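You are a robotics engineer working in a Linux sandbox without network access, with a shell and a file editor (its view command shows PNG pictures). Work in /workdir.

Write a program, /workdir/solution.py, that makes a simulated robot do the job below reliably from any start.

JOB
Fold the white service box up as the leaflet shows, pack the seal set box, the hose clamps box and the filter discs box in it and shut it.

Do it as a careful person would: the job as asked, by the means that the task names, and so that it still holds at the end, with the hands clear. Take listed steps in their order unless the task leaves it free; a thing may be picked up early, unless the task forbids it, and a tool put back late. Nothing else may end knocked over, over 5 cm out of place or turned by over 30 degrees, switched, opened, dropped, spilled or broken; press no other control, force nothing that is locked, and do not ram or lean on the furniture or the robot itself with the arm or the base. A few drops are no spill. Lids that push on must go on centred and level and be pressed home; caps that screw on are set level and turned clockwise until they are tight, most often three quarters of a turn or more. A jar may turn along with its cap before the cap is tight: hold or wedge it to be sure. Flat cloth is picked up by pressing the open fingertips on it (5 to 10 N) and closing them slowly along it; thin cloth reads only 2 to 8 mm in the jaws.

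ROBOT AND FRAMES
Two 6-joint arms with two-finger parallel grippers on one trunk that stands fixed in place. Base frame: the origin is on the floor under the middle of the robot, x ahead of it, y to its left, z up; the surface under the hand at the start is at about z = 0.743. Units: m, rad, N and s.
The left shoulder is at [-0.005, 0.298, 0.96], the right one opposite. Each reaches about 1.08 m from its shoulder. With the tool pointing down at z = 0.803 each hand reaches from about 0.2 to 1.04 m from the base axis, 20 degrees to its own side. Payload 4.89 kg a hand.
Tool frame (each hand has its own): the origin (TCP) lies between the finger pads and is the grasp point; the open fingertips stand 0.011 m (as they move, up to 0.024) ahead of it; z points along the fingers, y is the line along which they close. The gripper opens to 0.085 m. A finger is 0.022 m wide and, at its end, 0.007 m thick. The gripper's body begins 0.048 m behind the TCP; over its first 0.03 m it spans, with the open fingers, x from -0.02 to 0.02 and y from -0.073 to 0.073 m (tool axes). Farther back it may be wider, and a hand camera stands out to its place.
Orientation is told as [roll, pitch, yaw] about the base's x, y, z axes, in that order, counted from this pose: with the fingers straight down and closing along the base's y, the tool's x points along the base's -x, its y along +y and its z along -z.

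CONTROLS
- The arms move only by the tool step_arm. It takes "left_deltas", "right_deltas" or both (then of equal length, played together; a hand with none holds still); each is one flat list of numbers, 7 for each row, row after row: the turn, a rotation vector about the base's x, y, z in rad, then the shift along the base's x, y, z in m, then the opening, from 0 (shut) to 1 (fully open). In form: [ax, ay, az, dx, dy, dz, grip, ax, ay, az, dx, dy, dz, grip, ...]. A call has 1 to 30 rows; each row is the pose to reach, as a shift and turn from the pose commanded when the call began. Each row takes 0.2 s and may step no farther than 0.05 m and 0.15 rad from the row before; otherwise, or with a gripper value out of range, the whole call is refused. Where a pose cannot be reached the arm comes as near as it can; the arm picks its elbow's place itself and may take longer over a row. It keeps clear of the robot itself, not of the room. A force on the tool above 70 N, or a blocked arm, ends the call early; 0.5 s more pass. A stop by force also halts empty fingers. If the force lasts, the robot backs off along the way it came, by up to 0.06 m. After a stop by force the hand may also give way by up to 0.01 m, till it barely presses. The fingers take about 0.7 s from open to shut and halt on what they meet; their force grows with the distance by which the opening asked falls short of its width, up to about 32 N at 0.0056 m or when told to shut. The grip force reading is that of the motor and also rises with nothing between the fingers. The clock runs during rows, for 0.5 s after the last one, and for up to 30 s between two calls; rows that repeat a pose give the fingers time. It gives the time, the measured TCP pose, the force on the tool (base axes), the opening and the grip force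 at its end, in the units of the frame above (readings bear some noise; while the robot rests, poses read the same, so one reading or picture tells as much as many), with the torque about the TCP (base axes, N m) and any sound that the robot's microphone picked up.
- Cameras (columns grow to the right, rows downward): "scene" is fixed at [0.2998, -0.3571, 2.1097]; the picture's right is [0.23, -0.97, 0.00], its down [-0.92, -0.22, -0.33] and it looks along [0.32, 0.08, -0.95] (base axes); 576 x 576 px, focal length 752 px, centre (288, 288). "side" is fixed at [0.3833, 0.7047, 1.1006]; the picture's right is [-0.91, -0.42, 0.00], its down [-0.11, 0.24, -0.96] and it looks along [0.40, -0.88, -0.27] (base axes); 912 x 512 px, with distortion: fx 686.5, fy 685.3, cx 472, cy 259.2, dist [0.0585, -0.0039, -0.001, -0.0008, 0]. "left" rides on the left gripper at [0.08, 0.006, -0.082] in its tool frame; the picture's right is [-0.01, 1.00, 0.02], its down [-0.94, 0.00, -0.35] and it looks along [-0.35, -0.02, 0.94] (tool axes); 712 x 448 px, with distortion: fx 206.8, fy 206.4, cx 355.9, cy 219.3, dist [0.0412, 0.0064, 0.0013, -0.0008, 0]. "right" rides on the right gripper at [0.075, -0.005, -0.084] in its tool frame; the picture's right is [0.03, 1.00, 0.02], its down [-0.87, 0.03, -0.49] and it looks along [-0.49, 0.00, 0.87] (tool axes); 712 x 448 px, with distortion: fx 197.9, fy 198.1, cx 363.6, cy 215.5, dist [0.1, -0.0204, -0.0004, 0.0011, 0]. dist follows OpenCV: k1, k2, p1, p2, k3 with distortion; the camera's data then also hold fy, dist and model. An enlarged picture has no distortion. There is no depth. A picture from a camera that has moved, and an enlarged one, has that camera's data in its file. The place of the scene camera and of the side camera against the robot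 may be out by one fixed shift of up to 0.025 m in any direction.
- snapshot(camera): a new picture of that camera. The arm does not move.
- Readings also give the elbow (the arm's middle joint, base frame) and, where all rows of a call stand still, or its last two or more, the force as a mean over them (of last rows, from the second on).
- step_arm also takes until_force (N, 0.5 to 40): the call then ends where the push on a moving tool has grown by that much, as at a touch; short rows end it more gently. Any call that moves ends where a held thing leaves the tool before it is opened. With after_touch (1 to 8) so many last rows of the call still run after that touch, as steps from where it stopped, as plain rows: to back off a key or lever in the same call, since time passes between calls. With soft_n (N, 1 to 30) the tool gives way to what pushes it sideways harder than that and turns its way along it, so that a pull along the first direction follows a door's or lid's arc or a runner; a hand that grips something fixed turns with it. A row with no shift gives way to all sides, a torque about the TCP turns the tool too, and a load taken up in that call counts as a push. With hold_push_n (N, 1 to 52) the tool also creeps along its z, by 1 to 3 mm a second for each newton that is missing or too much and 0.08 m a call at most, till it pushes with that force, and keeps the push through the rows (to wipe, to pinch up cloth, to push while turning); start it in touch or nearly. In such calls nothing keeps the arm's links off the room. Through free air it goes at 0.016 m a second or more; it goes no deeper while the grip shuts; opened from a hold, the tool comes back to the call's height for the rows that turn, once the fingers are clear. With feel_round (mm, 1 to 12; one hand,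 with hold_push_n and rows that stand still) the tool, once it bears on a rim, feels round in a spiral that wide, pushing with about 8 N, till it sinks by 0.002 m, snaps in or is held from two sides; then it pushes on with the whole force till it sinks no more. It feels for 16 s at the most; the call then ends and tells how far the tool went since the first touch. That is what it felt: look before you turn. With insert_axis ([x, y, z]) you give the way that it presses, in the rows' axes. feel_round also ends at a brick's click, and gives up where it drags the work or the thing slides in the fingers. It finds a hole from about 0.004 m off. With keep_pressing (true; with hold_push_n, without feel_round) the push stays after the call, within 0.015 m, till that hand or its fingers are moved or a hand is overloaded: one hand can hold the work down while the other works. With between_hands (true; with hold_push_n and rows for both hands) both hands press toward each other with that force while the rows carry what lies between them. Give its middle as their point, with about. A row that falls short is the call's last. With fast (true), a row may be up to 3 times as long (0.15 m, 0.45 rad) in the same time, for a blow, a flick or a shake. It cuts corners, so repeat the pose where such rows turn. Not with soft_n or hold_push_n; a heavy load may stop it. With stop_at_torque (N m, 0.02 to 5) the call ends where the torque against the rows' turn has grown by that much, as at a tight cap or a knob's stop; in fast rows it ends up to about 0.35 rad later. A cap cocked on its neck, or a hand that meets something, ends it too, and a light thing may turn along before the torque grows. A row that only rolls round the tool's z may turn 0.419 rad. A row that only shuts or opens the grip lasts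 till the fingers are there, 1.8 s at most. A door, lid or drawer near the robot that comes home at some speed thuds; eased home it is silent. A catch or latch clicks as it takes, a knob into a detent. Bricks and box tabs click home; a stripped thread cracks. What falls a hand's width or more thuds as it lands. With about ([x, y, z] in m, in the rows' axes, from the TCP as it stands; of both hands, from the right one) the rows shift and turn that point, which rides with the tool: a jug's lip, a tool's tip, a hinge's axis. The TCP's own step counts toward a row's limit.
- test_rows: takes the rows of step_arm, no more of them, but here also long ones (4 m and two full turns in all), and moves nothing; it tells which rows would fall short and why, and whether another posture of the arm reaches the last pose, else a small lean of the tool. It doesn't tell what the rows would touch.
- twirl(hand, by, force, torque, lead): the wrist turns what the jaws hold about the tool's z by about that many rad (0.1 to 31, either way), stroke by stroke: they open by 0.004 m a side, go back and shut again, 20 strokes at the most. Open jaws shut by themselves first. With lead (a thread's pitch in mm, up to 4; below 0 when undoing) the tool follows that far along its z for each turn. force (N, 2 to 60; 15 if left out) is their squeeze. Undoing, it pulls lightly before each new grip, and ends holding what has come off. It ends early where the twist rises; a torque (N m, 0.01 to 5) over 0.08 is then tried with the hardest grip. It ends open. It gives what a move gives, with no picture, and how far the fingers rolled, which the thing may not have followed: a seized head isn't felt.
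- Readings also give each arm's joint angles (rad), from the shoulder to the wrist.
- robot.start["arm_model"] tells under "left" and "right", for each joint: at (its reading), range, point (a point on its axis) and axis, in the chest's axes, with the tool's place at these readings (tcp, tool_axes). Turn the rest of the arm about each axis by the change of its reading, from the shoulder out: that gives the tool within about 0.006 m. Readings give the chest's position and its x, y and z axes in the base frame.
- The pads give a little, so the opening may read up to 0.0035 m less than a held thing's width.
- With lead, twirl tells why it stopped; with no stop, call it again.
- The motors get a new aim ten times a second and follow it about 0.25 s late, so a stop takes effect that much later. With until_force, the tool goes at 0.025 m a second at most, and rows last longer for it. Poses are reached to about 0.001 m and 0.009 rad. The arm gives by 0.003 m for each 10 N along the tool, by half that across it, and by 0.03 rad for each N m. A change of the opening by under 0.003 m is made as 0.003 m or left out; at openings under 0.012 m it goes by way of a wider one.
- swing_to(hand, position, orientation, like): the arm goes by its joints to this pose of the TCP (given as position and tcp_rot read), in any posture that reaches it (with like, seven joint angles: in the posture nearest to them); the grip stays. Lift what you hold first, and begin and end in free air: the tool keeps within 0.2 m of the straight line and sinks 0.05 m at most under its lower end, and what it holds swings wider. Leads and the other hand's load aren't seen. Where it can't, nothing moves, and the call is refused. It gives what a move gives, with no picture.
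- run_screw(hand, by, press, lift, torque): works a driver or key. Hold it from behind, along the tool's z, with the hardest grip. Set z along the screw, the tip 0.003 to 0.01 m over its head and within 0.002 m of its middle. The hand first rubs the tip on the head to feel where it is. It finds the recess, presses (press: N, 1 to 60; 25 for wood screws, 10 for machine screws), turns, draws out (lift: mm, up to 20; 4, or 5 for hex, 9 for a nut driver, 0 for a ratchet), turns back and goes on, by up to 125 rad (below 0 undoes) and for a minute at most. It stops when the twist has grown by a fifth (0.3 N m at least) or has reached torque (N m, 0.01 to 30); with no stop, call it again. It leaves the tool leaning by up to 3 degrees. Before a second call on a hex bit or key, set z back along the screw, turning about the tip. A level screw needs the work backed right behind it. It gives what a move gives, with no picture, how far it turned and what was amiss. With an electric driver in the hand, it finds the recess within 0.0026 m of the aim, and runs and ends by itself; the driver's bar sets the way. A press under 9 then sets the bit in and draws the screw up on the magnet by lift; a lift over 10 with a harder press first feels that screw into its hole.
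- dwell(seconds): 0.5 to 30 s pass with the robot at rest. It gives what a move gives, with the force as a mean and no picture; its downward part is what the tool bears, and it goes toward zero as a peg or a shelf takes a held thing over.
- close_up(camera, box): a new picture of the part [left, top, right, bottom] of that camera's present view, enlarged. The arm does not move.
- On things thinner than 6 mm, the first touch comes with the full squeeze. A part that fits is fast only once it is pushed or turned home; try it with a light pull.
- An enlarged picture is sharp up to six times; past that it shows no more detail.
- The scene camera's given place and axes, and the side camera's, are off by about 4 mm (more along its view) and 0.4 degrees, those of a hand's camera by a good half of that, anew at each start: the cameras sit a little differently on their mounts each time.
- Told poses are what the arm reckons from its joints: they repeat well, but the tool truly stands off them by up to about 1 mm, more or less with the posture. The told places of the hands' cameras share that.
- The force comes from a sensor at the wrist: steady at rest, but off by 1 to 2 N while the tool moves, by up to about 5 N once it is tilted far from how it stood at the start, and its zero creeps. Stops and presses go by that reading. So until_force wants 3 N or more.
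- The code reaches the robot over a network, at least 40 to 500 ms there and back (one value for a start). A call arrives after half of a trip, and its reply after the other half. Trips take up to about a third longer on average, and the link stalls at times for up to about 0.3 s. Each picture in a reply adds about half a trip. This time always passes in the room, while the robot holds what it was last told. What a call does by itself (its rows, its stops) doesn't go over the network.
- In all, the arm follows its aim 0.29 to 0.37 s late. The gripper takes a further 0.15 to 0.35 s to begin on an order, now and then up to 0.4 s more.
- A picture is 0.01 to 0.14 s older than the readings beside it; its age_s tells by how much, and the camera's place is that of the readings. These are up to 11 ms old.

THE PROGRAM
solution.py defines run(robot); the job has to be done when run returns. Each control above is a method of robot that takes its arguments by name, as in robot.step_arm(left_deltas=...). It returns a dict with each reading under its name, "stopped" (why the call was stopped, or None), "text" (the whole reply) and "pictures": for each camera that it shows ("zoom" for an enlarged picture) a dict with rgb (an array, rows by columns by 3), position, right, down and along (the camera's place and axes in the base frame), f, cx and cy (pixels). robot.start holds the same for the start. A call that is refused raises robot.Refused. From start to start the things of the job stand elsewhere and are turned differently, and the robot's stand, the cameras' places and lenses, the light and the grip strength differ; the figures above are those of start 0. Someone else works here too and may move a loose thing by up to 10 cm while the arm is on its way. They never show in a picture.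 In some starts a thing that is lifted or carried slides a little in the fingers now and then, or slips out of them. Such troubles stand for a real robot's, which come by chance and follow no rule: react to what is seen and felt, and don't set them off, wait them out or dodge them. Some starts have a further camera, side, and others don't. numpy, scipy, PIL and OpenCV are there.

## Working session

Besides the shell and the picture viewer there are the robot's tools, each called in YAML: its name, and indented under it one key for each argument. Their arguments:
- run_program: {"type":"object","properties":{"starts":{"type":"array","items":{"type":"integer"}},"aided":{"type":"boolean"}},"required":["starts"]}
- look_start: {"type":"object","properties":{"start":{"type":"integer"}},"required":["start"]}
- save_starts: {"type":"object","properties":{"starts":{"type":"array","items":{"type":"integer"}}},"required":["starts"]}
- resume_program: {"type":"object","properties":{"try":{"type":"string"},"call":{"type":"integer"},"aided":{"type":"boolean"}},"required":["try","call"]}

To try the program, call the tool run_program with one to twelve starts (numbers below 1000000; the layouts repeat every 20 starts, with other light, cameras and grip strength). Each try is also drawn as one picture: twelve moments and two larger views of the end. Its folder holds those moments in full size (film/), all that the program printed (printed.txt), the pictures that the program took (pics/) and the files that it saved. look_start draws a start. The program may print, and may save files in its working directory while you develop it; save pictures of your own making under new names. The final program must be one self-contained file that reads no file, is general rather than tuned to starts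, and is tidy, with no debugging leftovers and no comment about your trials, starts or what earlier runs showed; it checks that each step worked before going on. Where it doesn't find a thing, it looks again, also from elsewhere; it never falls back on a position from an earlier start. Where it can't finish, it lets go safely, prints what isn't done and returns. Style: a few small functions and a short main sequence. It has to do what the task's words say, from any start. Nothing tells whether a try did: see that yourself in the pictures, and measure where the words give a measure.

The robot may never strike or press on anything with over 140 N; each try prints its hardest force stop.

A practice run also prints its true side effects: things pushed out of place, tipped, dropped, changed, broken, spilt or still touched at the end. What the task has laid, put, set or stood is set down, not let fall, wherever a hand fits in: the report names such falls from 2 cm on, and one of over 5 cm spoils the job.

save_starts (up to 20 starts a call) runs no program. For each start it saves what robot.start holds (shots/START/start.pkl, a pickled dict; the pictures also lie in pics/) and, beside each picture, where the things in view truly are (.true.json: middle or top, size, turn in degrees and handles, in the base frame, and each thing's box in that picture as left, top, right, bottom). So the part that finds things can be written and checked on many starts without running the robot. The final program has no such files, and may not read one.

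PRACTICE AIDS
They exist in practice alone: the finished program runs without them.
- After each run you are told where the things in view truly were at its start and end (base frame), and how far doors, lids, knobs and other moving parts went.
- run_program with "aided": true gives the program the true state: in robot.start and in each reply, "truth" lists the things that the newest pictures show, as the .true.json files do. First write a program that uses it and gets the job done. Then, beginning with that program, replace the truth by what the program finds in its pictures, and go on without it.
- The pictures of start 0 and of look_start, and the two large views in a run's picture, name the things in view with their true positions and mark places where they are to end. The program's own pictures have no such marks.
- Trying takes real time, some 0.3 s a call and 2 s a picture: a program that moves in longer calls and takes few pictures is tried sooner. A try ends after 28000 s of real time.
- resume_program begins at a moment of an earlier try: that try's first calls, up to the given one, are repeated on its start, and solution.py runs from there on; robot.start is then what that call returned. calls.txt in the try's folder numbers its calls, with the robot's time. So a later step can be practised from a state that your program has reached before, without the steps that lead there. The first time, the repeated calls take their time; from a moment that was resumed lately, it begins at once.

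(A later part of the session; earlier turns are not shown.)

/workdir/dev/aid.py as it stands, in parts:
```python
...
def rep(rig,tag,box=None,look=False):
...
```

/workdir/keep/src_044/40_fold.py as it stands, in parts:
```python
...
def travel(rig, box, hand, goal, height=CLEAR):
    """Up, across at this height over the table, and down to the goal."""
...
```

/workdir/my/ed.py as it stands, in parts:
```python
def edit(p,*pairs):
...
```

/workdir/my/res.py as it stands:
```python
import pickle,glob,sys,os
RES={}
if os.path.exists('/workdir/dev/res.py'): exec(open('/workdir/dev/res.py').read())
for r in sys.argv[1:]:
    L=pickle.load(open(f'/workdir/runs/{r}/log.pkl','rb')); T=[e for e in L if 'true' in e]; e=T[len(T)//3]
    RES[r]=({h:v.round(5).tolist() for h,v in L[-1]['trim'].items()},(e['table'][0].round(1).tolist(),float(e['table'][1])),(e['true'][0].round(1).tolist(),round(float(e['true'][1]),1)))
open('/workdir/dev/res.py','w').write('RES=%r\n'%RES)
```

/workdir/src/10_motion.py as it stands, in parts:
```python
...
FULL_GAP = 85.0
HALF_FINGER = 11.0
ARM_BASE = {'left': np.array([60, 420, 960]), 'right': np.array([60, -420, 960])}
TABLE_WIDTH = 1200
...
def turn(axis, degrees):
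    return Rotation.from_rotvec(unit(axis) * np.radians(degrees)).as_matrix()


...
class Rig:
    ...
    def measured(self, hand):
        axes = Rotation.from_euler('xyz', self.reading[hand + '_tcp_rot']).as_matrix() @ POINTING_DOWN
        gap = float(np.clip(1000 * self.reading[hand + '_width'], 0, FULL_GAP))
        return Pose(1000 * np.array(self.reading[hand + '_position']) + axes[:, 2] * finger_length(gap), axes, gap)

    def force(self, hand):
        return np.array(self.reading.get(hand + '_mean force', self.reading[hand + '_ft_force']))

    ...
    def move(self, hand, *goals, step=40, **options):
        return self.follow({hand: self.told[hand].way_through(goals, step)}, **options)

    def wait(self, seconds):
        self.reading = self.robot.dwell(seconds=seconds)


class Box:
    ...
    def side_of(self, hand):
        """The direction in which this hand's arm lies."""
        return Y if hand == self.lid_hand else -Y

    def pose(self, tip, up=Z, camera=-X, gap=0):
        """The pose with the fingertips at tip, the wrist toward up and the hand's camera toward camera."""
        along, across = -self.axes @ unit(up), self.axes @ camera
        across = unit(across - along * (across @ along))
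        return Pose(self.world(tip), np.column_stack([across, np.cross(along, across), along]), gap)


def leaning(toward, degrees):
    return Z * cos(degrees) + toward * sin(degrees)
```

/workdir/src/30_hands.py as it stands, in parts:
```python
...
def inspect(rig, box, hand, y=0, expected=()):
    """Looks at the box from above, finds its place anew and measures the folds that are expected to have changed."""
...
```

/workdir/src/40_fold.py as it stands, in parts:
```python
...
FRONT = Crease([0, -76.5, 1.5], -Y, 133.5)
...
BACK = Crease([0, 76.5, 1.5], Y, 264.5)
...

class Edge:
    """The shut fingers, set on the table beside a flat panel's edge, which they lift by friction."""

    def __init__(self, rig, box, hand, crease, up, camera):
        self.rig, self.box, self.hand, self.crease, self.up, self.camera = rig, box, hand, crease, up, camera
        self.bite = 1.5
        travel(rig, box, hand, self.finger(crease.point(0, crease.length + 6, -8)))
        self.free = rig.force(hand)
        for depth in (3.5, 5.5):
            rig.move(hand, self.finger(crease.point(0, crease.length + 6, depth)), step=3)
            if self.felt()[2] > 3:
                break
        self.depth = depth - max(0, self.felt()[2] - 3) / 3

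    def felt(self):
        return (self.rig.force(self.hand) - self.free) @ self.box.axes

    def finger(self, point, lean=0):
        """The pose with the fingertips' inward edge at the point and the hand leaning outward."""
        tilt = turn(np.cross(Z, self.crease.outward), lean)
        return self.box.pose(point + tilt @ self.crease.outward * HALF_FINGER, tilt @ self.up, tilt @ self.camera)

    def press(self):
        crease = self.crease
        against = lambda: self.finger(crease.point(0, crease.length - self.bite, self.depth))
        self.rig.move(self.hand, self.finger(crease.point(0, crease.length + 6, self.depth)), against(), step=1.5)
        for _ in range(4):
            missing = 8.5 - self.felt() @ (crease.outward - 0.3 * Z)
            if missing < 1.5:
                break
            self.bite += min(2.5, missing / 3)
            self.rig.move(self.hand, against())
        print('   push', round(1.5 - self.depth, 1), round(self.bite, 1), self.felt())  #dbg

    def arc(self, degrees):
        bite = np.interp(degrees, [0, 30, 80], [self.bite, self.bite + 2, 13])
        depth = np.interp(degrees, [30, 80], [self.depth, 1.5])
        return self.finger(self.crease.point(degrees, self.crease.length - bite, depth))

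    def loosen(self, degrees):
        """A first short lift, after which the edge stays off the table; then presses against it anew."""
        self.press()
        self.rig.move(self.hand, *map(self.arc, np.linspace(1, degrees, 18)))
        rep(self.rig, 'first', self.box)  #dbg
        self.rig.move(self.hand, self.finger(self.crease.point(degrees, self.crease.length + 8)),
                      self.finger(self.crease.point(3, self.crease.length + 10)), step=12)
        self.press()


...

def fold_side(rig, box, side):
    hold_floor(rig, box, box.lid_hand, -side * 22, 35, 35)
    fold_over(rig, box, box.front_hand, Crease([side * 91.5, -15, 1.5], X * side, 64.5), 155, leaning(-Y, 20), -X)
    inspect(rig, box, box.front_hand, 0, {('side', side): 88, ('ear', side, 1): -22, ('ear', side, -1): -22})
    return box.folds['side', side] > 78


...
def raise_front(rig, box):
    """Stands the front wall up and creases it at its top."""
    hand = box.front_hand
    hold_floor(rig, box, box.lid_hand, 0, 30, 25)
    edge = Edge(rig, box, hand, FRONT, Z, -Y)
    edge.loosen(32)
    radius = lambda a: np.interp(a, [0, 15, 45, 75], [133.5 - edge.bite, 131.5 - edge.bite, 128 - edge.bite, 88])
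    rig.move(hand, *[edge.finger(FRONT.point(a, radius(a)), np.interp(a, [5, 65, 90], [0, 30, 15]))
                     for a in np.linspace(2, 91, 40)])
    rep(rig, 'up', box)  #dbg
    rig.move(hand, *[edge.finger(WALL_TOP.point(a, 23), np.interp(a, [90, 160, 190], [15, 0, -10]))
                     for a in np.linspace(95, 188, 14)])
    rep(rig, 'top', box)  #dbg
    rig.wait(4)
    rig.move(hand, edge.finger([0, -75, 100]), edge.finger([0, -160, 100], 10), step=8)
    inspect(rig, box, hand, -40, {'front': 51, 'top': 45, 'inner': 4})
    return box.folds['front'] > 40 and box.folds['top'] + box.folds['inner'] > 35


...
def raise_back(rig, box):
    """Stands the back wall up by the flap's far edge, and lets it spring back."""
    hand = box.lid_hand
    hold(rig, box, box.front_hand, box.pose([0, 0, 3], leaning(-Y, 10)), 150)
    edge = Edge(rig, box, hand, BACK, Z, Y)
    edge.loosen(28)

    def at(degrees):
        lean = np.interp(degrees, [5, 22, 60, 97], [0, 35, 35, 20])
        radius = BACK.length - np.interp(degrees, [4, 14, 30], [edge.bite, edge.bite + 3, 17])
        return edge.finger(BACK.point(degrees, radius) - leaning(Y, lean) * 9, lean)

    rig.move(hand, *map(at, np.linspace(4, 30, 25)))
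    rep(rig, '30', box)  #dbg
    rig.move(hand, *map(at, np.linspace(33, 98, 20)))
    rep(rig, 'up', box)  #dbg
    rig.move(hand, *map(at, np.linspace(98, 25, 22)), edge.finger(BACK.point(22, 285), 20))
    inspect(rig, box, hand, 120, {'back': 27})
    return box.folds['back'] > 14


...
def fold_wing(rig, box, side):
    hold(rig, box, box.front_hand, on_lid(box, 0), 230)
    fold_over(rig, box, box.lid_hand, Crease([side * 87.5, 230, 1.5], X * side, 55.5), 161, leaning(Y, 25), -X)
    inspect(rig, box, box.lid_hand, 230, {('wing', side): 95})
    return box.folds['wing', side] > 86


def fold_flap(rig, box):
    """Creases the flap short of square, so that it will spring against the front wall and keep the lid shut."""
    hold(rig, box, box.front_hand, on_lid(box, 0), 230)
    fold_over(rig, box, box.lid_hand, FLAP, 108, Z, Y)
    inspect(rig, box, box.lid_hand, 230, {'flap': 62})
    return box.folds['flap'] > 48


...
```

```bash
cd /workdir && cat src/70_main.py src/35_survey.py && echo ------- && cat dev/aid.py dev/res.py && echo ---- && cat dev/t.py
```

```text
STEPS = [*[('raise a side wall', fold_side, side) for side in (1, -1)],
         *[('fold an ear in', fold_ear, side, end) for end in (-1, 1) for side in (1, -1)],
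         ('raise the front wall', raise_front), ('lock the inner wall', roll_over),
         ('raise the back wall', raise_back), ('lay the lid down', lay_lid_down),
         *[('fold a wing in', fold_wing, side) for side in (1, -1)],
         ('fold the flap in', fold_flap), ('set the tray down', set_tray_down),
         *[('pack the ' + name, pack, name) for name in CARTONS], ('shut the lid', shut)]


def unload(rig):
    """Sets down what the right hand still holds."""
    if holding(rig):
        pose = rig.told['right']
        below = attainable(rig, 'right', pose.shifted(-Z * rig.table.local(pose.tip)[2]))
        rig.move('right', below, step=5, until_force=4)
        loosen(rig, 'right')


def insist(rig, box, what, step, *details):
    """Does a step until it is seen to have worked."""
    for _ in range(4):
        try:
            if step(rig, box, *details):
                return
            print(f'The try to {what} did not work.')
        except (Failed, rig.robot.Refused) as trouble:
            print(f'The try to {what} broke off: {trouble}.')
            unload(rig)
    raise Failed(f'could not {what}')


def let_go(rig):
    """Lifts both hands clear."""
    for hand in HANDS:
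        with suppress(Failed):
            loosen(rig, hand)
            pose = rig.told[hand]
            travel(rig, Box([0, 0, ROUGH_LEVEL], 0), hand, pose.shifted(Z * max(0, ROUGH_LEVEL + 230 - pose.tip[2])))


def run(robot):
    warnings.filterwarnings('ignore', 'Mean of empty slice|All-NaN')
    rig, left = Rig(robot), list(STEPS)
    RIG[:] = [rig]  #dbg
    try:
        box, views = survey(rig)
        make_room(rig, box, views)
        while left:
            insist(rig, box, *left[0])
            left.pop(0)
        print('The box is folded, packed and shut.')
    except (Failed, robot.Refused) as trouble:
        print(f'Stopped: {trouble}. Not done: ' + ', '.join(step[0] for step in left) + '.')
    let_go(rig)


def find_blank(rig, views):
    """The flat blank's place that fits the hands' views best, and how well it does."""
    close = [view for view in views if view.camera in HANDS]
    guesses = [likeliest_blank(view, ROUGH_LEVEL) for view in views]
    scores = [align(rig, box, close, (24, 16, 10, 6, 4), height=5) for box in guesses]
    print('blank', np.round(scores, 2).tolist())  #dbg
    return guesses[np.argmax(scores)]


def survey(rig):
    """Finds the blank and the table, and learns how the hands' cameras sit."""
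    pictures = rig.robot.start['pictures']
    views = [View(rig, camera, pictures[camera]) for camera in ('scene', *HANDS)]
    for shift in (0, 90, -90):
        box = find_blank(rig, views)
        room = Box(box.world([0, 55, 0]), 0)
        over_blank = lambda hand: [look_at(rig, room, hand, Y * shift / 3, Z, camera, 250) for camera in (Y, -X, -Y)]
        views = over_blank('left')
        views += [look_at(rig, room, 'left', np.array([-100, y + shift, 0]), Z, camera, 350)
                  for y, camera in ((350, Y), (420, -X))]
        views += over_blank('right')
        agreed = align(rig, box, views, (24, 16, 10, 6, 3, 3), height=15, cameras=1)
        print('agreed', agreed, box.origin, box.heading, {hand: (rig.trim[hand] * np.repeat([1, 57.3], 3)).round(2).tolist() for hand in HANDS})  #dbg
        rig.table = find_table(box, views) if agreed > 0.55 else None
        if rig.table:
            views.append(look_down(rig, 180, -850))
            rig.table.chart(box, views)
            return box, views
        views = [views[-1], look(rig, 'scene')]
        look_at(rig, room, 'right', -Y * 350, Z, -X, 300)
    raise Failed('the flat box or the edges of the table were not found')


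def spare_room(rig, box, cartons):
    """The least room that the arms have to spare while they fold the blank at this place."""
    wrists = {box.lid_hand: both_halves((190, 125), (164, 342), (0, 480)),
              box.front_hand: both_halves((190, -125), (0, -290), (0, 100))}
    flat = lambda points: box.world(np.column_stack([points, np.zeros(len(points))]))
    reaches = np.concatenate([np.hypot(*(flat(wrists[hand]) - ARM_BASE[hand]).T[:2]) for hand in HANDS])
    rooms = (reaches - 280, 900 - reaches, [rig.room(box.pose([x, y, 70])) for x, y in wrists['right']],
             rig.table.free(flat([(220, y) for y in range(-170, 330, 50)])),
             -rig.table.local(flat([(0, -240), (0, 370)]))[:, 1],
             *[carton.distance(flat([(0, -242), *OUTLINE[:, :2]])) for carton in cartons])
    box.rooms = np.array([min(room) for room in rooms])  #dbg
    return np.concatenate(rooms).min()


def slide_blank(rig, box, goal):
    """Pushes the flat blank to a place with fingers in two opposite notches, which also feel the table's height."""
    angle = (goal.heading - box.heading + 180) % 360 - 180
    side = min((1, -1), key=lambda side: abs(box.axes @ [side * 107, 140, 0] @ goal.axes[:, 0]))
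    notch = lambda place, hand: place.pose(box.side_of(hand)[1] * np.array([side * 106.5, 141.5, 0]))
    for hand in (box.front_hand, box.lid_hand):
        bear_on(rig, box, hand, notch(box, hand), 8)
    if not still_there(rig, box):
        return
    box.origin[2] = goal.origin[2] = np.median([box.origin[2], *[rig.measured(hand).tip[2] + 0.3 for hand in HANDS]])
    print('level', [rig.measured(hand).tip[2] for hand in HANDS])  #dbg
    way = goal.origin - box.origin
    way += 5 * way / (np.linalg.norm(way) + 2)
    places = [Box(box.origin + way * share - Z, box.heading + angle * min(1, 1.5 * share))
              for share in np.linspace(0, 1, 30)]
    rig.follow({hand: [notch(place, hand) for place in places] for hand in HANDS})
    rep(rig, 'slid', box)  #dbg
    rig.follow({hand: [notch(places[-1], hand).shifted(Z * z) for z in (3, 9, 20, 50)] for hand in HANDS})
    box.place(goal.origin, goal.heading)


def make_room(rig, box, views):
    """Slides the blank to where the arms have the most room for folding it."""
    cartons = cartons_on_table(rig, box, views[-1]).values()
    heading = rig.table.heading + 180 * (cos(box.heading - rig.table.heading) < 0)
    places = [Box(rig.table.world([x, y, 0]), heading) for x in (120, 180, 200, 220) for y in range(-650, -250, 10)]
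    goal, first = max(places, key=lambda place: spare_room(rig, place, cartons)), Box(box.origin, box.heading)
    print('goal', rig.table.local(goal.origin), goal.rooms)  #dbg
    for _ in range(4):
        slide_blank(rig, box, goal)
        first.origin[2] = rig.table.origin[2] = box.origin[2]
        align(rig, first, views, (4, 3, 3, 3), cameras=3)
        stand_by(rig, goal, box.lid_hand)
        inspect(rig, box, box.front_hand, 40)
        if np.linalg.norm(box.origin - goal.origin) < 10 and cos(box.heading - goal.heading) > cos(3):
            return
    raise Failed('the flat box could not be slid into place')
-------

# ---- practice aids
np.set_printoptions(precision=1, suppress=True, linewidth=170)
LAST={}; TRUTH={}; FRESH={}; LOG=[]; RIG=[]; TAG={}
import warnings,pickle; warnings.simplefilter('ignore')
class Spy:
    def __init__(s,robot): s._r=robot; s.start=robot.start; s.Refused=robot.Refused; s._note(robot.start); s.n=0
    def _note(s,r):
        tr=r.get('truth')
        if tr:
            FRESH.clear()
            for t in tr: FRESH[t['name'].replace('white service box','B')]=t
            TRUTH.update(FRESH)
    def __getattr__(s,k):
        f=getattr(s._r,k)
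        def g(**kw):
            r=f(**kw); s._note(r); s.n+=1
            if k=='snapshot' and LOG is not None: LOG.append(dict(n=s.n,reply={a:b for a,b in {**RIG[0].reading,**r}.items() if a not in('text','truth','arm_model')},truth=dict(TRUTH),fresh=list(FRESH),trim={h:v.copy() for h,v in RIG[0].trim.items()},table=RIG[0].table and (RIG[0].table.origin,RIG[0].table.heading),tag=dict(TAG)))
            for l in r['text'].split('\n'):
                if k in('step_arm','dwell') and not l.startswith(('clock','left_','right_','chest','hardest press','stops so far')) and 'joints allow' not in l and 'changed by as much' not in l: print('   !',s.n,l[:170])
            if 'leant' in r['text'] and r.get('stopped'): raise RuntimeError('leant')
            return r
        return g
SH={'left side':'sL','right side':'sR','left front ear':'efL','right front ear':'efR','left back ear':'ebL','right back ear':'ebR','front wall':'fw','wall top':'wt','inner wall':'iw','back wall':'bw','lid':'lid','left lid wing':'wL','right lid wing':'wR','lid flap':'flap'}
def rep(rig,tag,box=None,look=False):
    if look:
        seen={}
        for c in (('scene','left','right') if look is True else look):
            rig.robot.snapshot(camera=c); seen.update(FRESH)
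        FRESH.update(seen)
    M=np.eye(3) if box is None else box.axes
    b=FRESH.get('B'); now={v:round(FRESH['B '+k]['now']) for k,v in SH.items() if 'B '+k in FRESH}
    if b: now['B']=(b['centre'],b['yaw'],b['tilt'])
    print('[%d] %s t=%.0f'%(rig.robot.n,tag,rig.reading['clock']),'FL',rig.force('left')@M,'FR',rig.force('right')@M,' '.join('%s=%s'%(v,n) for v,n in now.items() if LAST.get(v,0)!=n)); LAST.update(now)
PIV={'B':(0,0),'B left side':(-91.5,0),'B right side':(91.5,0),'B front wall':(0,-76.5),'B back wall':(0,76.5)}
def true_box(rig,z=None):
    rig.robot.snapshot(camera='scene'); T=dict(FRESH)
    piv=dict(PIV)
    flat=lambda n: n in T and abs(T[n]['now'])<3
    if flat('B back wall'):
        piv['B lid']=(0,141.5)
        if flat('B lid'): piv.update({'B lid flap':(0,284),'B left lid wing':(-87.5,212.7),'B right lid wing':(87.5,212.7)})
    if flat('B front wall'): piv['B wall top']=(0,-141.7)
    ks=[k for k in piv if k in T]
    a=np.array([piv[k] for k in ks],float); b=np.array([T[k].get('pivot',T[k]['centre']) for k in ks])*1000
    za=(a-a.mean(0))@[1,1j]; zb=(b-b.mean(0))[:,:2]@[1,1j]; h=np.degrees(np.angle(np.sum(zb*za.conj())))
    o=b.mean(0)-turn(Z,h)@[*a.mean(0),1.5]
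    if z is not None: o[2]=z
    return Box(o,h)
def zoom(rig,cam,P,half,pics={}):
    if cam not in pics or cam in HANDS:
        pics[cam]=rig.robot.snapshot(camera=cam)['pictures'][cam]
    c=pics[cam]; d=np.array(P)/1000-c['position']; z=d@c['along']
    u=c['cx']+c['f']*(d@c['right'])/z; v=c['cy']+c['f']*(d@c['down'])/z; r=half/1000*c['f']/z
    H,W=c['rgb'].shape[:2]; k=W/H
    try: return rig.robot.close_up(camera=cam,box=[int(max(0,u-r*k)),int(max(0,v-r)),int(min(W,u+r*k)),int(min(H,v+r))])
    except Exception as e: print('zoom',e)
def fk(rig,hand):
    m=rig.robot.start['arm_model'][hand]; q=rig.reading[hand+'_joint angles']; R=np.eye(3); t=np.zeros(3); out=[]
    for p,a,q0,q1 in zip(m['point'],m['axis'],m['at'],q):
        p=np.array(p); out.append(R@p+t); r=Rotation.from_rotvec(np.array(a)*(q1-q0)).as_matrix(); t=t+R@(p-r@p); R=R@r
    return 1000*(np.array(out+[R@m['tcp']+t])+[0,0,.96])
main=run
def run(robot):
    robot=Spy(robot)
    try:
        if trial: RIG[:]=[Rig(robot)]; trial(RIG[0])
        else: main(robot)
        for c in ('scene',): robot.snapshot(camera=c)
        if 'B' in TRUTH:
            b=Box(np.array(TRUTH['B']['centre'])*1000,TRUTH['B']['yaw']); rep(RIG[0],'END')
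    except Exception:
        import traceback; print('CRASH',traceback.format_exc()[-900:])
    pickle.dump(LOG,open('log.pkl','wb'))
    print(' '*2600)
def names(box):
    m=1 if box.lid_hand=='left' else -1; N={'front wall':'front','wall top':'top','inner wall':'inner','back wall':'back','lid':'lid','lid flap':'flap'}
    for w,s in (('left',-m),('right',m)): N.update({w+' side':('side',s),w+' lid wing':('wing',s),w+' front ear':('ear',s,-1),w+' back ear':('ear',s,1)})
    return N
def cheat(rig,box,tag):
    T=TRUTH; tilt=T['B']['tilt']
    box.folds={v:T['B '+k]['now'] for k,v in names(box).items() if 'B '+k in T}; box.folds['floor']=tilt; box.folds['back']=box.folds.get('back',0)-tilt
    P=folded(box.folds); a=[];b=[]
    for k,v in names(box).items():
        if 'B '+k in FRESH:
            h={'front':(0,-76.5),'top':(0,-141.7),'inner':(0,-148),'back':(0,76.5),'lid':(0,141.5),'flap':(0,284.3)}.get(v) or (v[1]*{'side':91.5,'wing':87.3,'ear':124.5}[v[0]],{'side':0,'wing':213}.get(v[0],73.5*v[-1]))
            a.append(P[v][0]@[*h,1.5]+P[v][1]); b.append(np.array(T['B '+k]['pivot'])*1000)
    a=box.world(a); b=np.array(b); za=(a-a.mean(0))[:,:2]@[1,1j]; zb=(b-b.mean(0))[:,:2]@[1,1j]; h=np.degrees(np.angle(np.sum(zb*za.conj())))
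    t=Box(b.mean(0)+turn(Z,h)@(box.origin-a.mean(0)),box.heading+h); t.folds=dict(box.folds)
    LOG[-1]['true']=(t.origin.copy(),t.heading,t.folds); LOG[-1]['tag']=tag
    return t
def resumed(rig,run):
    """State for a resumed try: hands lifted, cameras' trim, table and true box from the log of that run."""
    rig.follow({h:[rig.told[h].shifted(Z*z) for z in (4,8,14,20,20,20)] for h in HANDS})
    rig.told={h:rig.measured(h) for h in HANDS}
    trim,table,(o,h)=RES[run]
    rig.trim={k:np.array(v) for k,v in trim.items()}; rig.table=Box(*table); box=Box(o,h)
    look(rig,'scene'); t=cheat(rig,box,'resumed'); box.place([*t.origin[:2],o[2]],t.heading); return box
def rep_box(rig,box,guess,expected,fit):
    LOG[-1]['est']=(guess.origin.copy(),guess.heading,dict(guess.folds)); LOG[-1]['prior']=(box.origin.copy(),box.heading,dict(box.folds),list(expected))
    t=cheat(rig,Box(box.origin,box.heading),'look') if 'B' in TRUTH else None
    nm=lambda n:''.join(map(str,n))
    if t: print('[%d] look fit %.2f moved %s err %s %.1f'%(rig.robot.n,fit,box.local(guess.origin)[:2],t.local(guess.origin)[:2],guess.heading-t.heading),*['%s %.0f/%.0f'%(nm(n),guess.folds[n],t.folds.get(n,np.nan)) for n in expected],*[(k[:4],t.local(np.array(FRESH[k]['centre'])*1000).round().tolist(),round(FRESH[k]['yaw']-t.heading)) for k in CARTONS if k in FRESH and np.abs(t.local(np.array(FRESH[k]['centre'])*1000)).max()<90])
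    else: print('[%d] look fit %.2f moved %s'%(rig.robot.n,fit,box.local(guess.origin)[:2]),*['%s %.0f'%(nm(n),guess.folds[n]) for n in expected])
def rep_carton(rig,name,expected,seen,grip):
    t=TRUTH.get(name)
    def err(c):
        if not t: return rig.table.local(c.foot)[:2]
        e=(c.foot-np.array(t['centre'])*1000)@turn(Z,t['yaw']); return np.r_[e[:2],(c.heading-t['yaw']+90)%180-90,c.size-np.array(t['size'][:2])*1000]
    print('[%d]'%rig.robot.n,name[:6],err(expected),err(seen[name]) if seen else None,'lean',grip.lean,'skew',grip.skew,'cost %.0f %.0f'%(grip.cost,grip.total))
RES={'046_start0': ({'left': [-0.5129, 0.35965, -0.41421, 0.0024, -0.00256, -0.00208], 'right': [0.69798, -0.58947, 3.28586, -0.00037, -0.00044, 0.00235]}, ([671.5, 478.0, 744.4], -13.5), ([704.6, 22.9, 743.5], -18.7)), '046_start1': ({'left': [-2.87203, -1.07462, 2.06439, 0.00086, 0.00091, -0.00182], 'right': [0.61377, -1.56393, 1.66087, 0.00174, 0.00252, 0.00239]}, ([318.6, 426.1, 741.2], -5.0), ([453.1, -92.2, 739.5], -25.0)), '046_start15': ({'left': [-2.55952, -0.03925, 2.21188, 0.00256, -0.00305, -0.00074], 'right': [-1.37306, -1.08978, -1.87968, -0.00058, -0.00072, 0.00104]}, ([341.2, 572.4, 731.7], 0.0), ([558.1, 237.5, 731.5], 174.3)), '046_start16': ({'left': [-0.73406, 1.53142, 4.25177, 0.0007, 0.00262, 0.00029], 'right': [-0.52818, -0.18506, 2.49484, 0.00077, -0.00129, 0.00142]}, ([296.7, 634.5, 750.8], 13.0), ([595.8, 133.6, 748.5], 12.0)), '049_start26': ({'left': [-0.07387, -0.74411, 0.53277, 0.00235, -0.00454, -0.00062], 'right': [0.00616, -0.21127, 4.66526, 0.0005, 0.00167, 0.00208]}, ([527.6, 528.5, 735.1], -4.0), ([613.9, 27.6, 732.5], -3.7)), '061_start25': ({'left': [-1.04029, -1.83262, -0.57813, -5e-05, 0.00178, -0.00243], 'right': [1.13818, 2.57136, 2.08425, -0.00062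, 0.00161, 0.00354]}, ([422.1, 648.9, 743.6], 1.5), ([554.9, 177.6, 742.5], -0.4))}
----
def trial(rig):
    box=Box([462.56, -75.44, 739.11],-5.485,{})
    rig.told['left']=on_card(box,'left',[-22,35,3],35).shifted(-Z*7)
    cr=Crease([91.5,-15,1.5],X,64.5)
    for k in range(5):
        e=Edge(rig,box,'right',cr,leaning(-Y,20),-X)
        if k==0: look(rig,'right'); look(rig,'left')
        ang=lambda:'%.1f(%.1f,%.1f z%.1f)'%(TRUTH['B right side']['now'],*e.felt()[[0,2]],box.local(rig.measured('right').tip)[2]-64.5*sin(TRUTH['B right side']['now']))
        e.press(); out=[ang()]
        for a in np.linspace(1,24,18).reshape(-1,2):
            rig.move('right',*map(e.arc,a)); out.append(ang())
            if e.felt()[0]<2: break
        print(*out)
        if TRUTH['B right side']['now']>15: break
```

```bash
cd /workdir && cat keep/t_073.py; echo -----; cat keep/t_074.py; echo ----; cat my/est.py my/ed.py; ls keep runs | tail -80
```

```text
def trial(rig):
    box0=Box([462.56, -75.44, 739.11],-5.485,{})
    rig.told['left']=on_card(box0,'left',[-22,35,3],35).shifted(-Z*7)
    H=on_card(box0,'left',[0,30,3],25); bear_on(rig,box0,'left',H,48,20)
    cr=FRONT; rng=np.random.default_rng(0)
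    e=Edge(rig,box0,'right',cr,Z,-Y); look(rig,'right')
    V={'base':{},'soft':dict(f=4.5),'deep':dict(depth=3,f=11),'gap30':dict(gap=30),'gap30soft':dict(gap=30,f=4.5),'yaw25':dict(yaw=25),'in4':dict(lean=-4),'back':dict(yaw=90)}
    out={k:[] for k in V}; bites={k:1 for k in V}
    tot=lambda:sum(TRUTH['B '+n]['now']*w for n,w in(('front wall',1),('wall top',.5),('inner wall',.46)))
    for k in range(9):
      for name,v in V.items():
        box=Box(box0.origin+rng.normal(0,[3,.2,.1]),box0.heading+rng.normal(0,.1))
        bite,depth,gap,yaw,lean=bites[name]-.5,e.depth+v.get('depth',0),v.get('gap',0),v.get('yaw',0),v.get('lean',0)
        off=11*cos(yaw)+5*sin(yaw)
        at=lambda a,r,d:box.pose(cr.point(a,r,d)-Y*off,leaning(-Y,lean),turn(Z,-yaw)@-Y,gap)
        L=cr.length
        try:
            p=rig.told['right'].way_through([at(0,L+8,-12),at(0,L-15,-12),at(0,L-15,-1),at(0,L-15,-1),at(0,L-15,-8),at(0,L+6,-8),at(0,L+6,depth),at(0,L+6,depth)],12)
            p+=p[-1].way_through([at(0,L-bite,depth)],1.5)
            rig.follow({'right':p})
            for _ in range(4):
                m=v.get('f',8)-e.felt()@(-Y-.3*Z)
                if m<1.2: break
                bite+=min(2,m/3); rig.move('right',at(0,L-bite,depth))
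            f=-e.felt()[1]; a0=tot(); bites[name]=min(bite,7)
            rig.move('right',*[at(a,L-bite-a/15,depth) for a in np.linspace(1,13,8)])
            out[name].append('%s%.0f/%.1f'%('' if a0<.25 else '*',f,tot()))
            rig.move('right',at(13,L+8,depth),step=12)
        except Failed as t:
            out[name].append('STOP'); bear_on(rig,box0,'left',H,48,0)
    for n in out: print(n,round(bites[n],1),*out[n])
-----
def trial(rig):
    box0=Box([462.56, -75.44, 739.11],-5.485,{})
    rig.told['left']=on_card(box0,'left',[-22,35,3],35).shifted(-Z*7)
    H=on_card(box0,'left',[-22,-15,3],35); bear_on(rig,box0,'left',H,48,20)
    cr=Crease([91.5,-15,1.5],X,64.5); rng=np.random.default_rng(0); L=cr.length
    e=Edge(rig,box0,'right',cr,leaning(-Y,20),-X); look(rig,'right'); look(rig,'left')
    V={'base':{},'g24':dict(gap=24),'g8':dict(gap=8),'up0':dict(lean=0),'up24':dict(lean=0,gap=24),'up10':dict(lean=0,gap=10),'back':dict(back=1),'g24hard':dict(gap=24,f=9)}
    out={k:[] for k in V}; bites={k:0 for k in V}; D={}
    tot=lambda:TRUTH['B right side']['now']
    for k in range(10):
      for name,v in V.items():
        box=Box(box0.origin+rng.normal(0,[.2,2,.1]),box0.heading+rng.normal(0,.1))
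        bite,gap,lean=bites[name]-.5,v.get('gap',0),v.get('lean',20)
        if v.get('back'): at=lambda a,r,d:box.pose(cr.point(a,r,d)+X*5+leaning(Y,90-lean)*11,leaning(-Y,lean),-Y,0)
        else: at=lambda a,r,d:box.pose(cr.point(a,r,d)+X*11+leaning(Y,90-lean)*gap/2*(lean>0),leaning(-Y,lean),-X,gap)
        try:
            if name not in D:
                rig.move('right',at(0,L+8,-14),at(0,L+8,-14),at(0,L+8,-14),at(0,L+8,-14)); rig.move('right',at(0,L+8,4),step=3); D[name]=4-(e.felt()[2]-3)/3
            depth=D[name]
            p=rig.told['right'].way_through([at(0,L+8,-14),at(0,L-15,-14),at(0,L-15,-14),at(0,L-15,-14),at(0,L-15,depth-3),at(0,L-15,depth-3),at(0,L-15,-8),at(0,L+7,-8),at(0,L+7,depth),at(0,L+7,depth)],12)
            p+=p[-1].way_through([at(0,L-bite,depth)],1.5)
            rig.follow({'right':p})
            for _ in range(4):
                m=v.get('f',6.5)-e.felt()@(X-.3*Z)
                if m<1.2: break
                bite+=min(2,m/3); rig.move('right',at(0,L-bite,depth))
            f=e.felt()[0]; a0=tot(); bites[name]=min(bite,7)
            rig.move('right',*[at(a,L-bite-a/15,depth) for a in np.linspace(1,10,8)])
            out[name].append('%s%.0f/%.1f'%('' if a0<.25 else '*',f,tot()))
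            rig.move('right',at(10,L+8,depth),step=12)
        except Failed as t:
            out[name].append('STOP'); bear_on(rig,box0,'left',H,48,0)
    for n in out: print(n,round(bites[n],1),round(D[n],1),*out[n])
----
import pickle,sys
L=pickle.load(open(f'/workdir/runs/{sys.argv[1]}/log.pkl','rb'))
for e in L:
    if e['n']==int(sys.argv[2]): print('Box(%r,%.3f,%r)'%(e['est'][0].round(2).tolist(),e['est'][1],{k:round(float(v)) for k,v in e['est'][2].items()}))
def edit(p,*pairs):
    p='/workdir/'+p if '/' in p else '/workdir/src/'+p; s=open(p).read()
    for a,b in pairs:
        if isinstance(a,tuple):
            i=s.index(a[0]); j=s.index(a[1],i) if a[1] else len(s); s=s[:i]+b+s[j:]
        else:
            assert a in s,(p,a); s=s.replace(a,b)
    open(p,'w').write(s)
042_start6
043_start6
044_start6
045_start1
045_start15
045_start16
045_start7
046_start0
046_start1
046_start15
046_start16
047_start1
048_start16
049_start20
049_start21
049_start22
049_start23
049_start24
049_start25
049_start26
049_start27
049_start28
049_start29
050_start26
051_start30
051_start31
052_start31
053_start31
054_start30
055_start30
056_start20
056_start24
056_start31
056_start35
057_start31
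058_start31
059_start24
059_start31
059_start32
059_start33
060_start21
060_start27
060_start28
060_start33
060_start34
060_start39
061_start22
061_start23
061_start25
061_start26
061_start27
061_start28
061_start29
061_start39
062_start25
063_start25
064_start25
065_start27
065_start30
065_start35
065_start36
065_start37
065_start38
066_start27
067_start27
068_start27
069_start27
070_start40
070_start41
070_start42
070_start43
070_start44
070_start45
070_start47
070_start48
071_start41
072_start41
073_start41
074_start41
075_start41
```

```bash
cd /workdir && ls runs/070_start40 runs/070_start40/film && cat runs/074_start41/printed.txt | cut -c1-200 | head -20; cat runs/075_start41/printed.txt | cut -c1-260 | head; grep -n "push\|first" runs/070_start40/printed.txt | cut -c1-170
```

```text
runs/070_start40:
calls.txt
film
film.png
log.pkl
pics
printed.txt
solution.py

runs/070_start40/film:
00_0s.png
01_48s.png
02_94s.png
03_159s.png
04_235s.png
05_339s.png
06_471s.png
07_656s.png
08_853s.png
09_1052s.png
10_1231s.png
11_1333s.png
base 3.8 3.1 6/7.8 9/7.6 9/7.3 9/7.0 9/7.5 8/7.5 9/7.4 9/7.3 7/6.9 7/7.3
g24 4.2 1.9 6/7.9 6/7.9 9/8.2 10/8.3 7/7.5 7/7.7 6/7.7 7/7.6 6/7.6 6/7.6
g8 4.8 2.1 8/7.8 9/8.0 6/7.7 6/8.0 7/7.4 8/7.7 8/7.4 8/7.4 7/7.6 10/7.8
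up0 4.6 3.2 6/8.0 7/8.3 9/8.1 6/0.6 6/8.1 7/8.1 6/7.8 8/7.5 6/8.4 6/7.9
up24 5.1 3.5 6/7.9 9/7.6 6/7.9 8/8.0 9/7.3 9/7.7 9/7.5 6/7.3 6/7.8 10/7.7
up10 4.3 2.9 6/8.3 6/8.2 6/8.0 8/8.2 6/8.0 6/8.4 6/7.9 6/8.1 7/7.9 7/8.6
back 4.1 3.2 7/8.5 7/8.3 7/8.0 8/8.9 8/8.0 8/8.3 9/7.9 6/8.2 9/8.4 6/8.1
g24hard 4.7 2.1 11/8.1 9/8.1 10/7.7 9/7.8 11/8.0 8/7.5 10/7.6 9/7.5 10/7.9 10/7.9
[361] END t=934 FL [-2.   0.8 46. ] FR [ 0.3 -0.2  0.6] B=([0.462, -0.076, 0.741], -6.0, 0)
                                                                                                                                                                                                        
   push -0.6 2.7 [10.2 -0.8 -0.1]
0.0(10.2,-0.1 z0.8) 1.8(10.6,-0.6 z0.6) 4.2(9.7,-0.9 z0.9) 6.4(9.5,-1.2 z0.7) 9.1(9.5,-1.1 z0.8) 11.3(10.1,-0.8 z1.3) 0.0(0.4,-0.4 z16.0)
   push -0.9 3.5 [9.5 0.1 1.3]
0.0(9.5,1.3 z0.6) 1.3(9.0,-0.5 z0.8) 4.1(10.1,-0.6 z0.8) 6.2(8.0,-1.2 z0.7) 8.4(9.7,-1.2 z0.7) 11.0(8.6,-0.8 z1.2) 0.0(-0.4,-0.2 z16.0)
   push -1.2 3.5 [8.2 1.  1.4]
0.0(8.2,1.4 z0.7) 1.2(10.5,-0.5 z0.9) 3.6(9.3,-1.2 z0.7) 6.0(10.1,-1.4 z0.9) 8.3(8.4,-1.5 z0.9) 10.7(10.0,-1.0 z1.2) 0.0(0.2,-0.5 z15.8)
   push -1.0 4.0 [10.1  0.8  1.5]
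0.0(10.1,1.5 z0.6) 1.2(10.6,-0.5 z0.8) 3.7(10.8,-0.6 z0.8) 6.0(10.4,-0.8 z0.9) 8.7(8.7,-1.1 z0.9) 10.9(9.8,-1.2 z0.8) 0.0(0.4,-0.6 z15.4)
   push -1.4 4.6 [10.4  0.4  0.8]
0.0(10.4,0.8 z0.5) 1.3(10.4,-1.4 z0.7) 3.8(10.5,-1.0 z0.8) 5.7(10.0,-1.4 z0.7) 8.0(10.1,-1.8 z0.9) 0.0(-0.2,-0.8 z12.3)
10:   push -1.5 4.0 [7.9 1.4 2.3]
11:[45] first t=114 FL [-7.4 -3.8 30.4] FR [10.7  1.1 -1.2] sR=21 B=([0.699, 0.075, 0.745], -14.0, 0)
12:   push -1.5 4.0 [8.  1.7 1.7]
16:   push -4.0 3.1 [-8.4 -0.2  0.4]
17:[66] first t=166 FL [-3.4 -4.  30.4] FR [-7.6 -2.3 -2.2] sL=21 sR=86 efR=-13 ebR=-13 B=([0.7, 0.075, 0.745], -14.0, 0)
18:   push -4.0 3.9 [-9.1 -2.5  0.4]
32:   push -2.7 3.8 [  0.7 -10.6   4.3]
33:[133] first t=376 FL [-3.3 -2.2 29.3] FR [ 0.4 -0.8 -0.4] sL=89 ebL=93 fw=1 B=([0.702, 0.076, 0.745], -14.0, 0)
34:   push -2.7 3.8 [ -1.4 -11.4   5.4]
48:   push -1.6 3.4 [ 1.5 10.2  1.7]
49:[173] first t=499 FL [0.5 3.2 1. ] FR [-1.8 -2.5 30.2] bw=10 flap=6
50:   push -1.6 3.4 [2.5 8.7 1.7]
55:   push -0.8 3.4 [10.2 -0.5  2.2]
56:[195] first t=564 FL [11.2 -1.2  0.9] FR [-0.3 -0.2 26.8] ebR=93 bw=26 lid=2 wR=21 flap=1 B=([0.705, 0.084, 0.784], -14.0, 28)
57:   push -0.8 3.4 [10.2  1.5  1.8]
60:   push -4.0 1.5 [-9.   1.8  1.8]
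61:[207] first t=600 FL [-11.4   0.6  -1. ] FR [-1.5 -0.8 26.7] wL=21 wR=95
62:   push -4.0 1.5 [-8.2  3.1  0.3]
65:   push -1.6 4.2 [ 0.7 10.3  2. ]
66:[220] first t=638 FL [ 0.3 10.2  1. ] FR [-0.  -0.2 27. ] wL=95 flap=22
67:   push -1.6 4.2 [-1.9 10.1  2.5]
```

View /workdir/start0/pics/000_side.png

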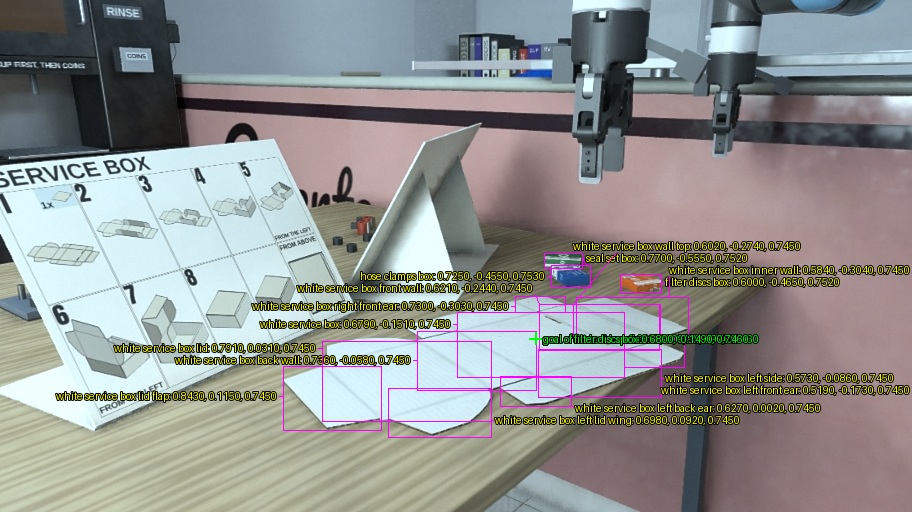

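```bash
cd /workdir && cat > /tmp/e.py <<'E'
import sys; sys.path.insert(0,'my')
from ed import edit
edit('40_fold.py',
(('class Edge:','def fold_side'),'''class Edge:
    """Parted fingers that walk a flat panel's edge off the table: one lifts it a little by friction, and the other,
    whose tip then lies below it, takes it over."""

    def __init__(self, rig, box, hand, crease, camera):
        self.rig, self.box, self.hand, self.crease, self.camera = rig, box, hand, crease, camera
        travel(rig, box, hand, self.stride(-6, -8))
        self.free = rig.force(hand)
        self.depth = self.feel_table()
        self.bite = self.feel_edge()
        print('   push', round(1.5 - self.depth, 1), round(self.bite, 1), self.felt())  #dbg
        gait = (1, 1), (1, 1), (0, 1), (-1, 1), (-1, 1), (-1, 0), (0, 0)
        rig.move(hand, *[self.stride(self.bite, self.depth - 3.3, *step) for step in gait], step=0.8)
        rep(rig, 'walked', box)  #dbg

    def felt(self):
        return (self.rig.force(self.hand) - self.free) @ self.box.axes

    def feel_table(self):
        """How far under the card's middle the fingertips have to be told, to bear lightly on the table."""
        for depth in (3.5, 5.5):
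            self.rig.move(self.hand, self.stride(-6, depth), step=3)
            if self.felt()[2] > 3:
                break
        return depth - max(0, self.felt()[2] - 3) / 3

    def feel_edge(self):
        """Presses against the edge, and tells how far into it the finger is told for that."""
        bite = 1.5
        self.rig.move(self.hand, self.stride(-6, self.depth), self.stride(bite, self.depth), step=1.5)
        for _ in range(4):
            missing = 8 - self.felt() @ (self.crease.outward - 0.3 * Z)
            if missing < 1.5:
                break
            bite += min(2.5, missing / 3)
            self.rig.move(self.hand, self.stride(bite, self.depth))
        return bite

    def finger(self, point, lean=0, gap=0, twist=np.eye(3)):
        """The pose with the fingertips' inward edge at the point and the hand leaning to its own side."""
        tilt = turn(np.cross(Z, self.box.side_of(self.hand)), lean) @ twist
        return self.box.pose(point + tilt @ self.crease.outward * HALF_FINGER, tilt @ Z, tilt @ self.camera, gap)

    def stride(self, bite, depth, ahead=1, raised=0):
        """The pose with the first finger (1) or the second (-1) ahead, and the first one raised or not."""
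        point = self.crease.point(0, self.crease.length - bite + abs(ahead), depth)
        return self.finger(point, 0, PARTED, turn(Z, 4 * ahead) @ turn(self.crease.outward, 11 * raised))

    def arc(self, degrees, bite, lean):
        """The pose that holds the panel up at this angle; the fingers shut once it no longer hangs on their friction."""
        point = self.crease.point(degrees, self.crease.length - bite, np.interp(degrees, [30, 80], [self.depth, 1.5]))
        return self.finger(point, lean, PARTED if degrees < 35 else 0)


def fold_over(rig, box, hand, crease, angle, lean, camera):
    """Lifts a flat panel and bends it past its place, to which it springs back."""
    edge = Edge(rig, box, hand, crease, camera)
    at = lambda a: edge.arc(a, np.interp(a, [0, 30, 80], [edge.bite, edge.bite + 3, 13]), np.interp(a, [40, 80], [0, lean]))
    rig.move(hand, *map(at, np.linspace(4, 20, 9)))  #dbg
    rep(rig, '20', box)  #dbg
    rig.move(hand, *map(at, np.linspace(23, 58, 9)))  #dbg
    rep(rig, '58', box)  #dbg
    rig.move(hand, *map(at, np.linspace(62, angle, 20)))  #dbg
    if 0:  #dbg
        rig.move(hand, *map(at, [*range(4, 24, 2), *np.linspace(24, angle, 28)]))
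    rep(rig, 'end %.1f' % rig.measured(hand).gap, box)  #dbg
    rig.wait(5)
    rig.move(hand, *map(at, np.linspace(angle, 55, 10)))


'''),
("155, leaning(-Y, 20), -X)","155, 20, -X)"),
("161, leaning(Y, 25), -X)","161, 25, -X)"),
("side * 87.5, 230, 1.5","side * 87.5, 233, 1.5"),
("FLAP, 108, Z, Y)","FLAP, 108, 0, Y)"),
(('    edge = Edge(rig, box, hand, FRONT',"    rep(rig, 'up', box)"),'''    edge = Edge(rig, box, hand, FRONT, -Y)
    bites, leans = (edge.bite, edge.bite + 1.5, edge.bite + 5, 45), (0, 30, 15)
    if sum(box.folds.get(name, 0) for name in ('front', 'top', 'inner')) > 35:
        bites, leans = (74, 75, 81, 81), (30, 30, 15)
    at = lambda a: edge.arc(a, np.interp(a, [0, 15, 45, 75], bites), np.interp(a, [5, 65, 90], leans))
    for part in np.linspace(2, 91, 40).reshape(-1, 5):  #dbg
        rig.move(hand, *map(at, part)); rep(rig, '%.0f' % part[-1], box)  #dbg
    if 0:  #dbg
        rig.move(hand, *map(at, np.linspace(2, 91, 40)))
'''),
('Stands the front wall up and creases it at its top.','Stands the front wall up, by the inner wall\'s edge or, if that is bent already, by its top, and creases it there.'),
(('    edge = Edge(rig, box, hand, BACK',"    inspect(rig, box, hand, 120"),'''    edge = Edge(rig, box, hand, BACK, Y)
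    at = lambda a: edge.arc(a, np.interp(a, [4, 14, 30, 97], [edge.bite, edge.bite + 3, 25, 25]),
                            np.interp(a, [5, 22, 60, 97], [0, 35, 35, 20]))
    for part in np.linspace(1, 30, 30).reshape(-1, 5):  #dbg
        rig.move(hand, *map(at, part)); rep(rig, '%.0f' % part[-1], box)  #dbg
    rig.move(hand, *map(at, np.linspace(33, 99, 20)))
    rep(rig, 'up', box)  #dbg
    rig.move(hand, *map(at, np.linspace(99, 35, 20)), edge.finger(BACK.point(22, 285), 20))
'''))
edit('10_motion.py',("HALF_FINGER = 11.0\n","PARTED = 24.0\nHALF_FINGER = 11.0\n"))
edit('35_survey.py',("(164, 342), (0, 480)","(154, 233), (164, 342), (0, 480)"),("(190, -125), (0, -290)","(190, -125), (167, -15), (0, -290)"))
E
python3 /tmp/e.py; echo trial=None > dev/t.py; ./d.sh; python3 my/goal.py 2>&1 | tail -22; grep -n "look fit" runs/070_start48/printed.txt | tail -8 | cut -c1-150
```

```text
0 3 3 [ 155. -616.] -19 gap0 68 | [ 120. -420.] [236.   8. 103.  55.  50.] gap 238 |
1 4 3 [ 173. -507.] -21 gap0 146 | [ 180. -500.] [ 21. 182.  82.  25. 130.] gap 126 |
2 2 3 [ 260. -619.] 3 gap0 23 | [ 120. -480.] [137.  76.  70. 124. 110.] gap 130 |
3 2 3 [ 120. -532.] 5 gap0 35 | [ 120. -550.] [136.   0.   3.  43. 180.] gap 14 |
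4 3 3 [ 123. -545.] 21 gap0 66 | [ 180. -560.] [  4.   1.   2.   0. 190.] gap 59 |
5 2 3 [ 197. -563.] -23 gap0 46 | [ 120. -510.] [ 41.  37.  32.  70. 140.] gap 73 |
6 2 3 [ 177. -569.] 12 gap0 36 | [ 120. -490.] [134.  65.  60.  66. 120.] gap 126 |
7 5 3 [ 188. -620.] 16 gap0 16 | [ 120. -580.] [  8.  29.  71.  76. 210.] gap 9 |
8 3 3 [ 140. -553.] -17 gap0 78 | [ 180. -560.] [  9.   5.   2.   0. 190.] gap 27 |
9 2 3 [ 171. -585.] 31 gap0 48 | [ 120. -450.] [124.  97.  75.  81.  80.] gap 154 |
10 2 3 [ 139. -631.] -23 gap0 37 | [ 120. -430.] [ 86.  43. 121.  51.  60.] gap 175 |
11 3 3 [ 231. -585.] -21 gap0 10 | [ 120. -560.] [  3.  14.   5.  92. 190.] gap 82 |
12 1 3 [ 246. -660.] -10 gap0 45 | [ 120. -460.] [ 75.  56.  63. 105.  90.] gap 225 |
13 1 3 [ 220. -566.] -10 gap0 89 | [ 120. -580.] [ 97. -19. -17. 116. 210.] gap 70 |
14 1 3 [ 165. -566.] -34 gap0 38 | [ 120. -490.] [108. 128.  59.  57. 120.] gap 115 |
15 4 3 [ 237. -480.] 158 gap0 44 | [ 200. -350.] [ 17.  52.  17.  10. 110.] gap 172 |
16 3 3 [ 129. -537.] -7 gap0 5 | [ 180. -500.] [ 22.  16.  69.  40. 130.] gap 45 |
17 1 3 [ 156. -625.] 24 gap0 19 | [ 120. -540.] [ 64.  23.  24.  20. 170.] gap 60 |
18 1 3 [ 172. -576.] 31 gap0 23 | [ 120. -460.] [192.  58.  81.  80.  90.] gap 88 |
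19 2 3 [ 179. -558.] -6 gap0 49 | [ 120. -550.] [216.   7.   5. 105. 180.] gap 60 |
26:[99] look fit 0.91 moved [-0.6 -1.2] err [-0.2 -1.2] -0.0
28:[107] look fit 0.92 moved [0.4 0.2] err [ 0.2 -0.8] 0.0 side1 88/88 ear11 93/93
30:[115] look fit 0.98 moved [-0.7  0.2] err [-0.7 -0.7] -0.1 side-1 91/89 ear-11 93/93
31:[123] look fit 0.90 moved [-0.9  0.6] err [-0.4  0.9] 0.1
37:[137] look fit 0.90 moved [-0.1  0.9] err [-0.5  1. ] -0.0 front 14/14 top 45/48 inner 4/0
44:[158] look fit 0.89 moved [ 0.4 -0.1] err [-0.1  0.9] 0.0 front 19/17 top 45/51 inner 4/0
51:[179] look fit 0.88 moved [-0.2 -0.2] err [-0.2  1.2] -0.1 front 23/18 top 44/54 inner 4/0
58:[200] look fit 0.88 moved [-0.1 -0.3] err [-0.2  1.1] -0.0 front 23/18 top 45/54 inner 4/0
```

```bash
cd /workdir; cat dev/t.py; grep -c "def stride" solution.py; grep -h "^goal" runs/060_start33/printed.txt runs/059_start33/printed.txt; cat s.sh
```

```text
trial=None
1
goal [ 120. -570.    0.] [ 98.   -6.   -7.4 110.5 200.   67.  211.4  71.1]
#!/bin/bash
# summary of the last run's tries
cd /workdir; n=${1:-$(basename $(./last.sh) | cut -c1-3)}
for d in runs/${n}_*; do echo "== $d $(tail -1 $d/calls.txt)"; grep -v '^ *$' $d/printed.txt | grep -E '!|try to|Stopped|CRASH|Error|File|put False|slope|rival|bear|still 0\.[0-4]|fit 0\.[0-4]' | grep -v 'heard: click' | sed 's/B=.*//' | cut -c1-170; done
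```

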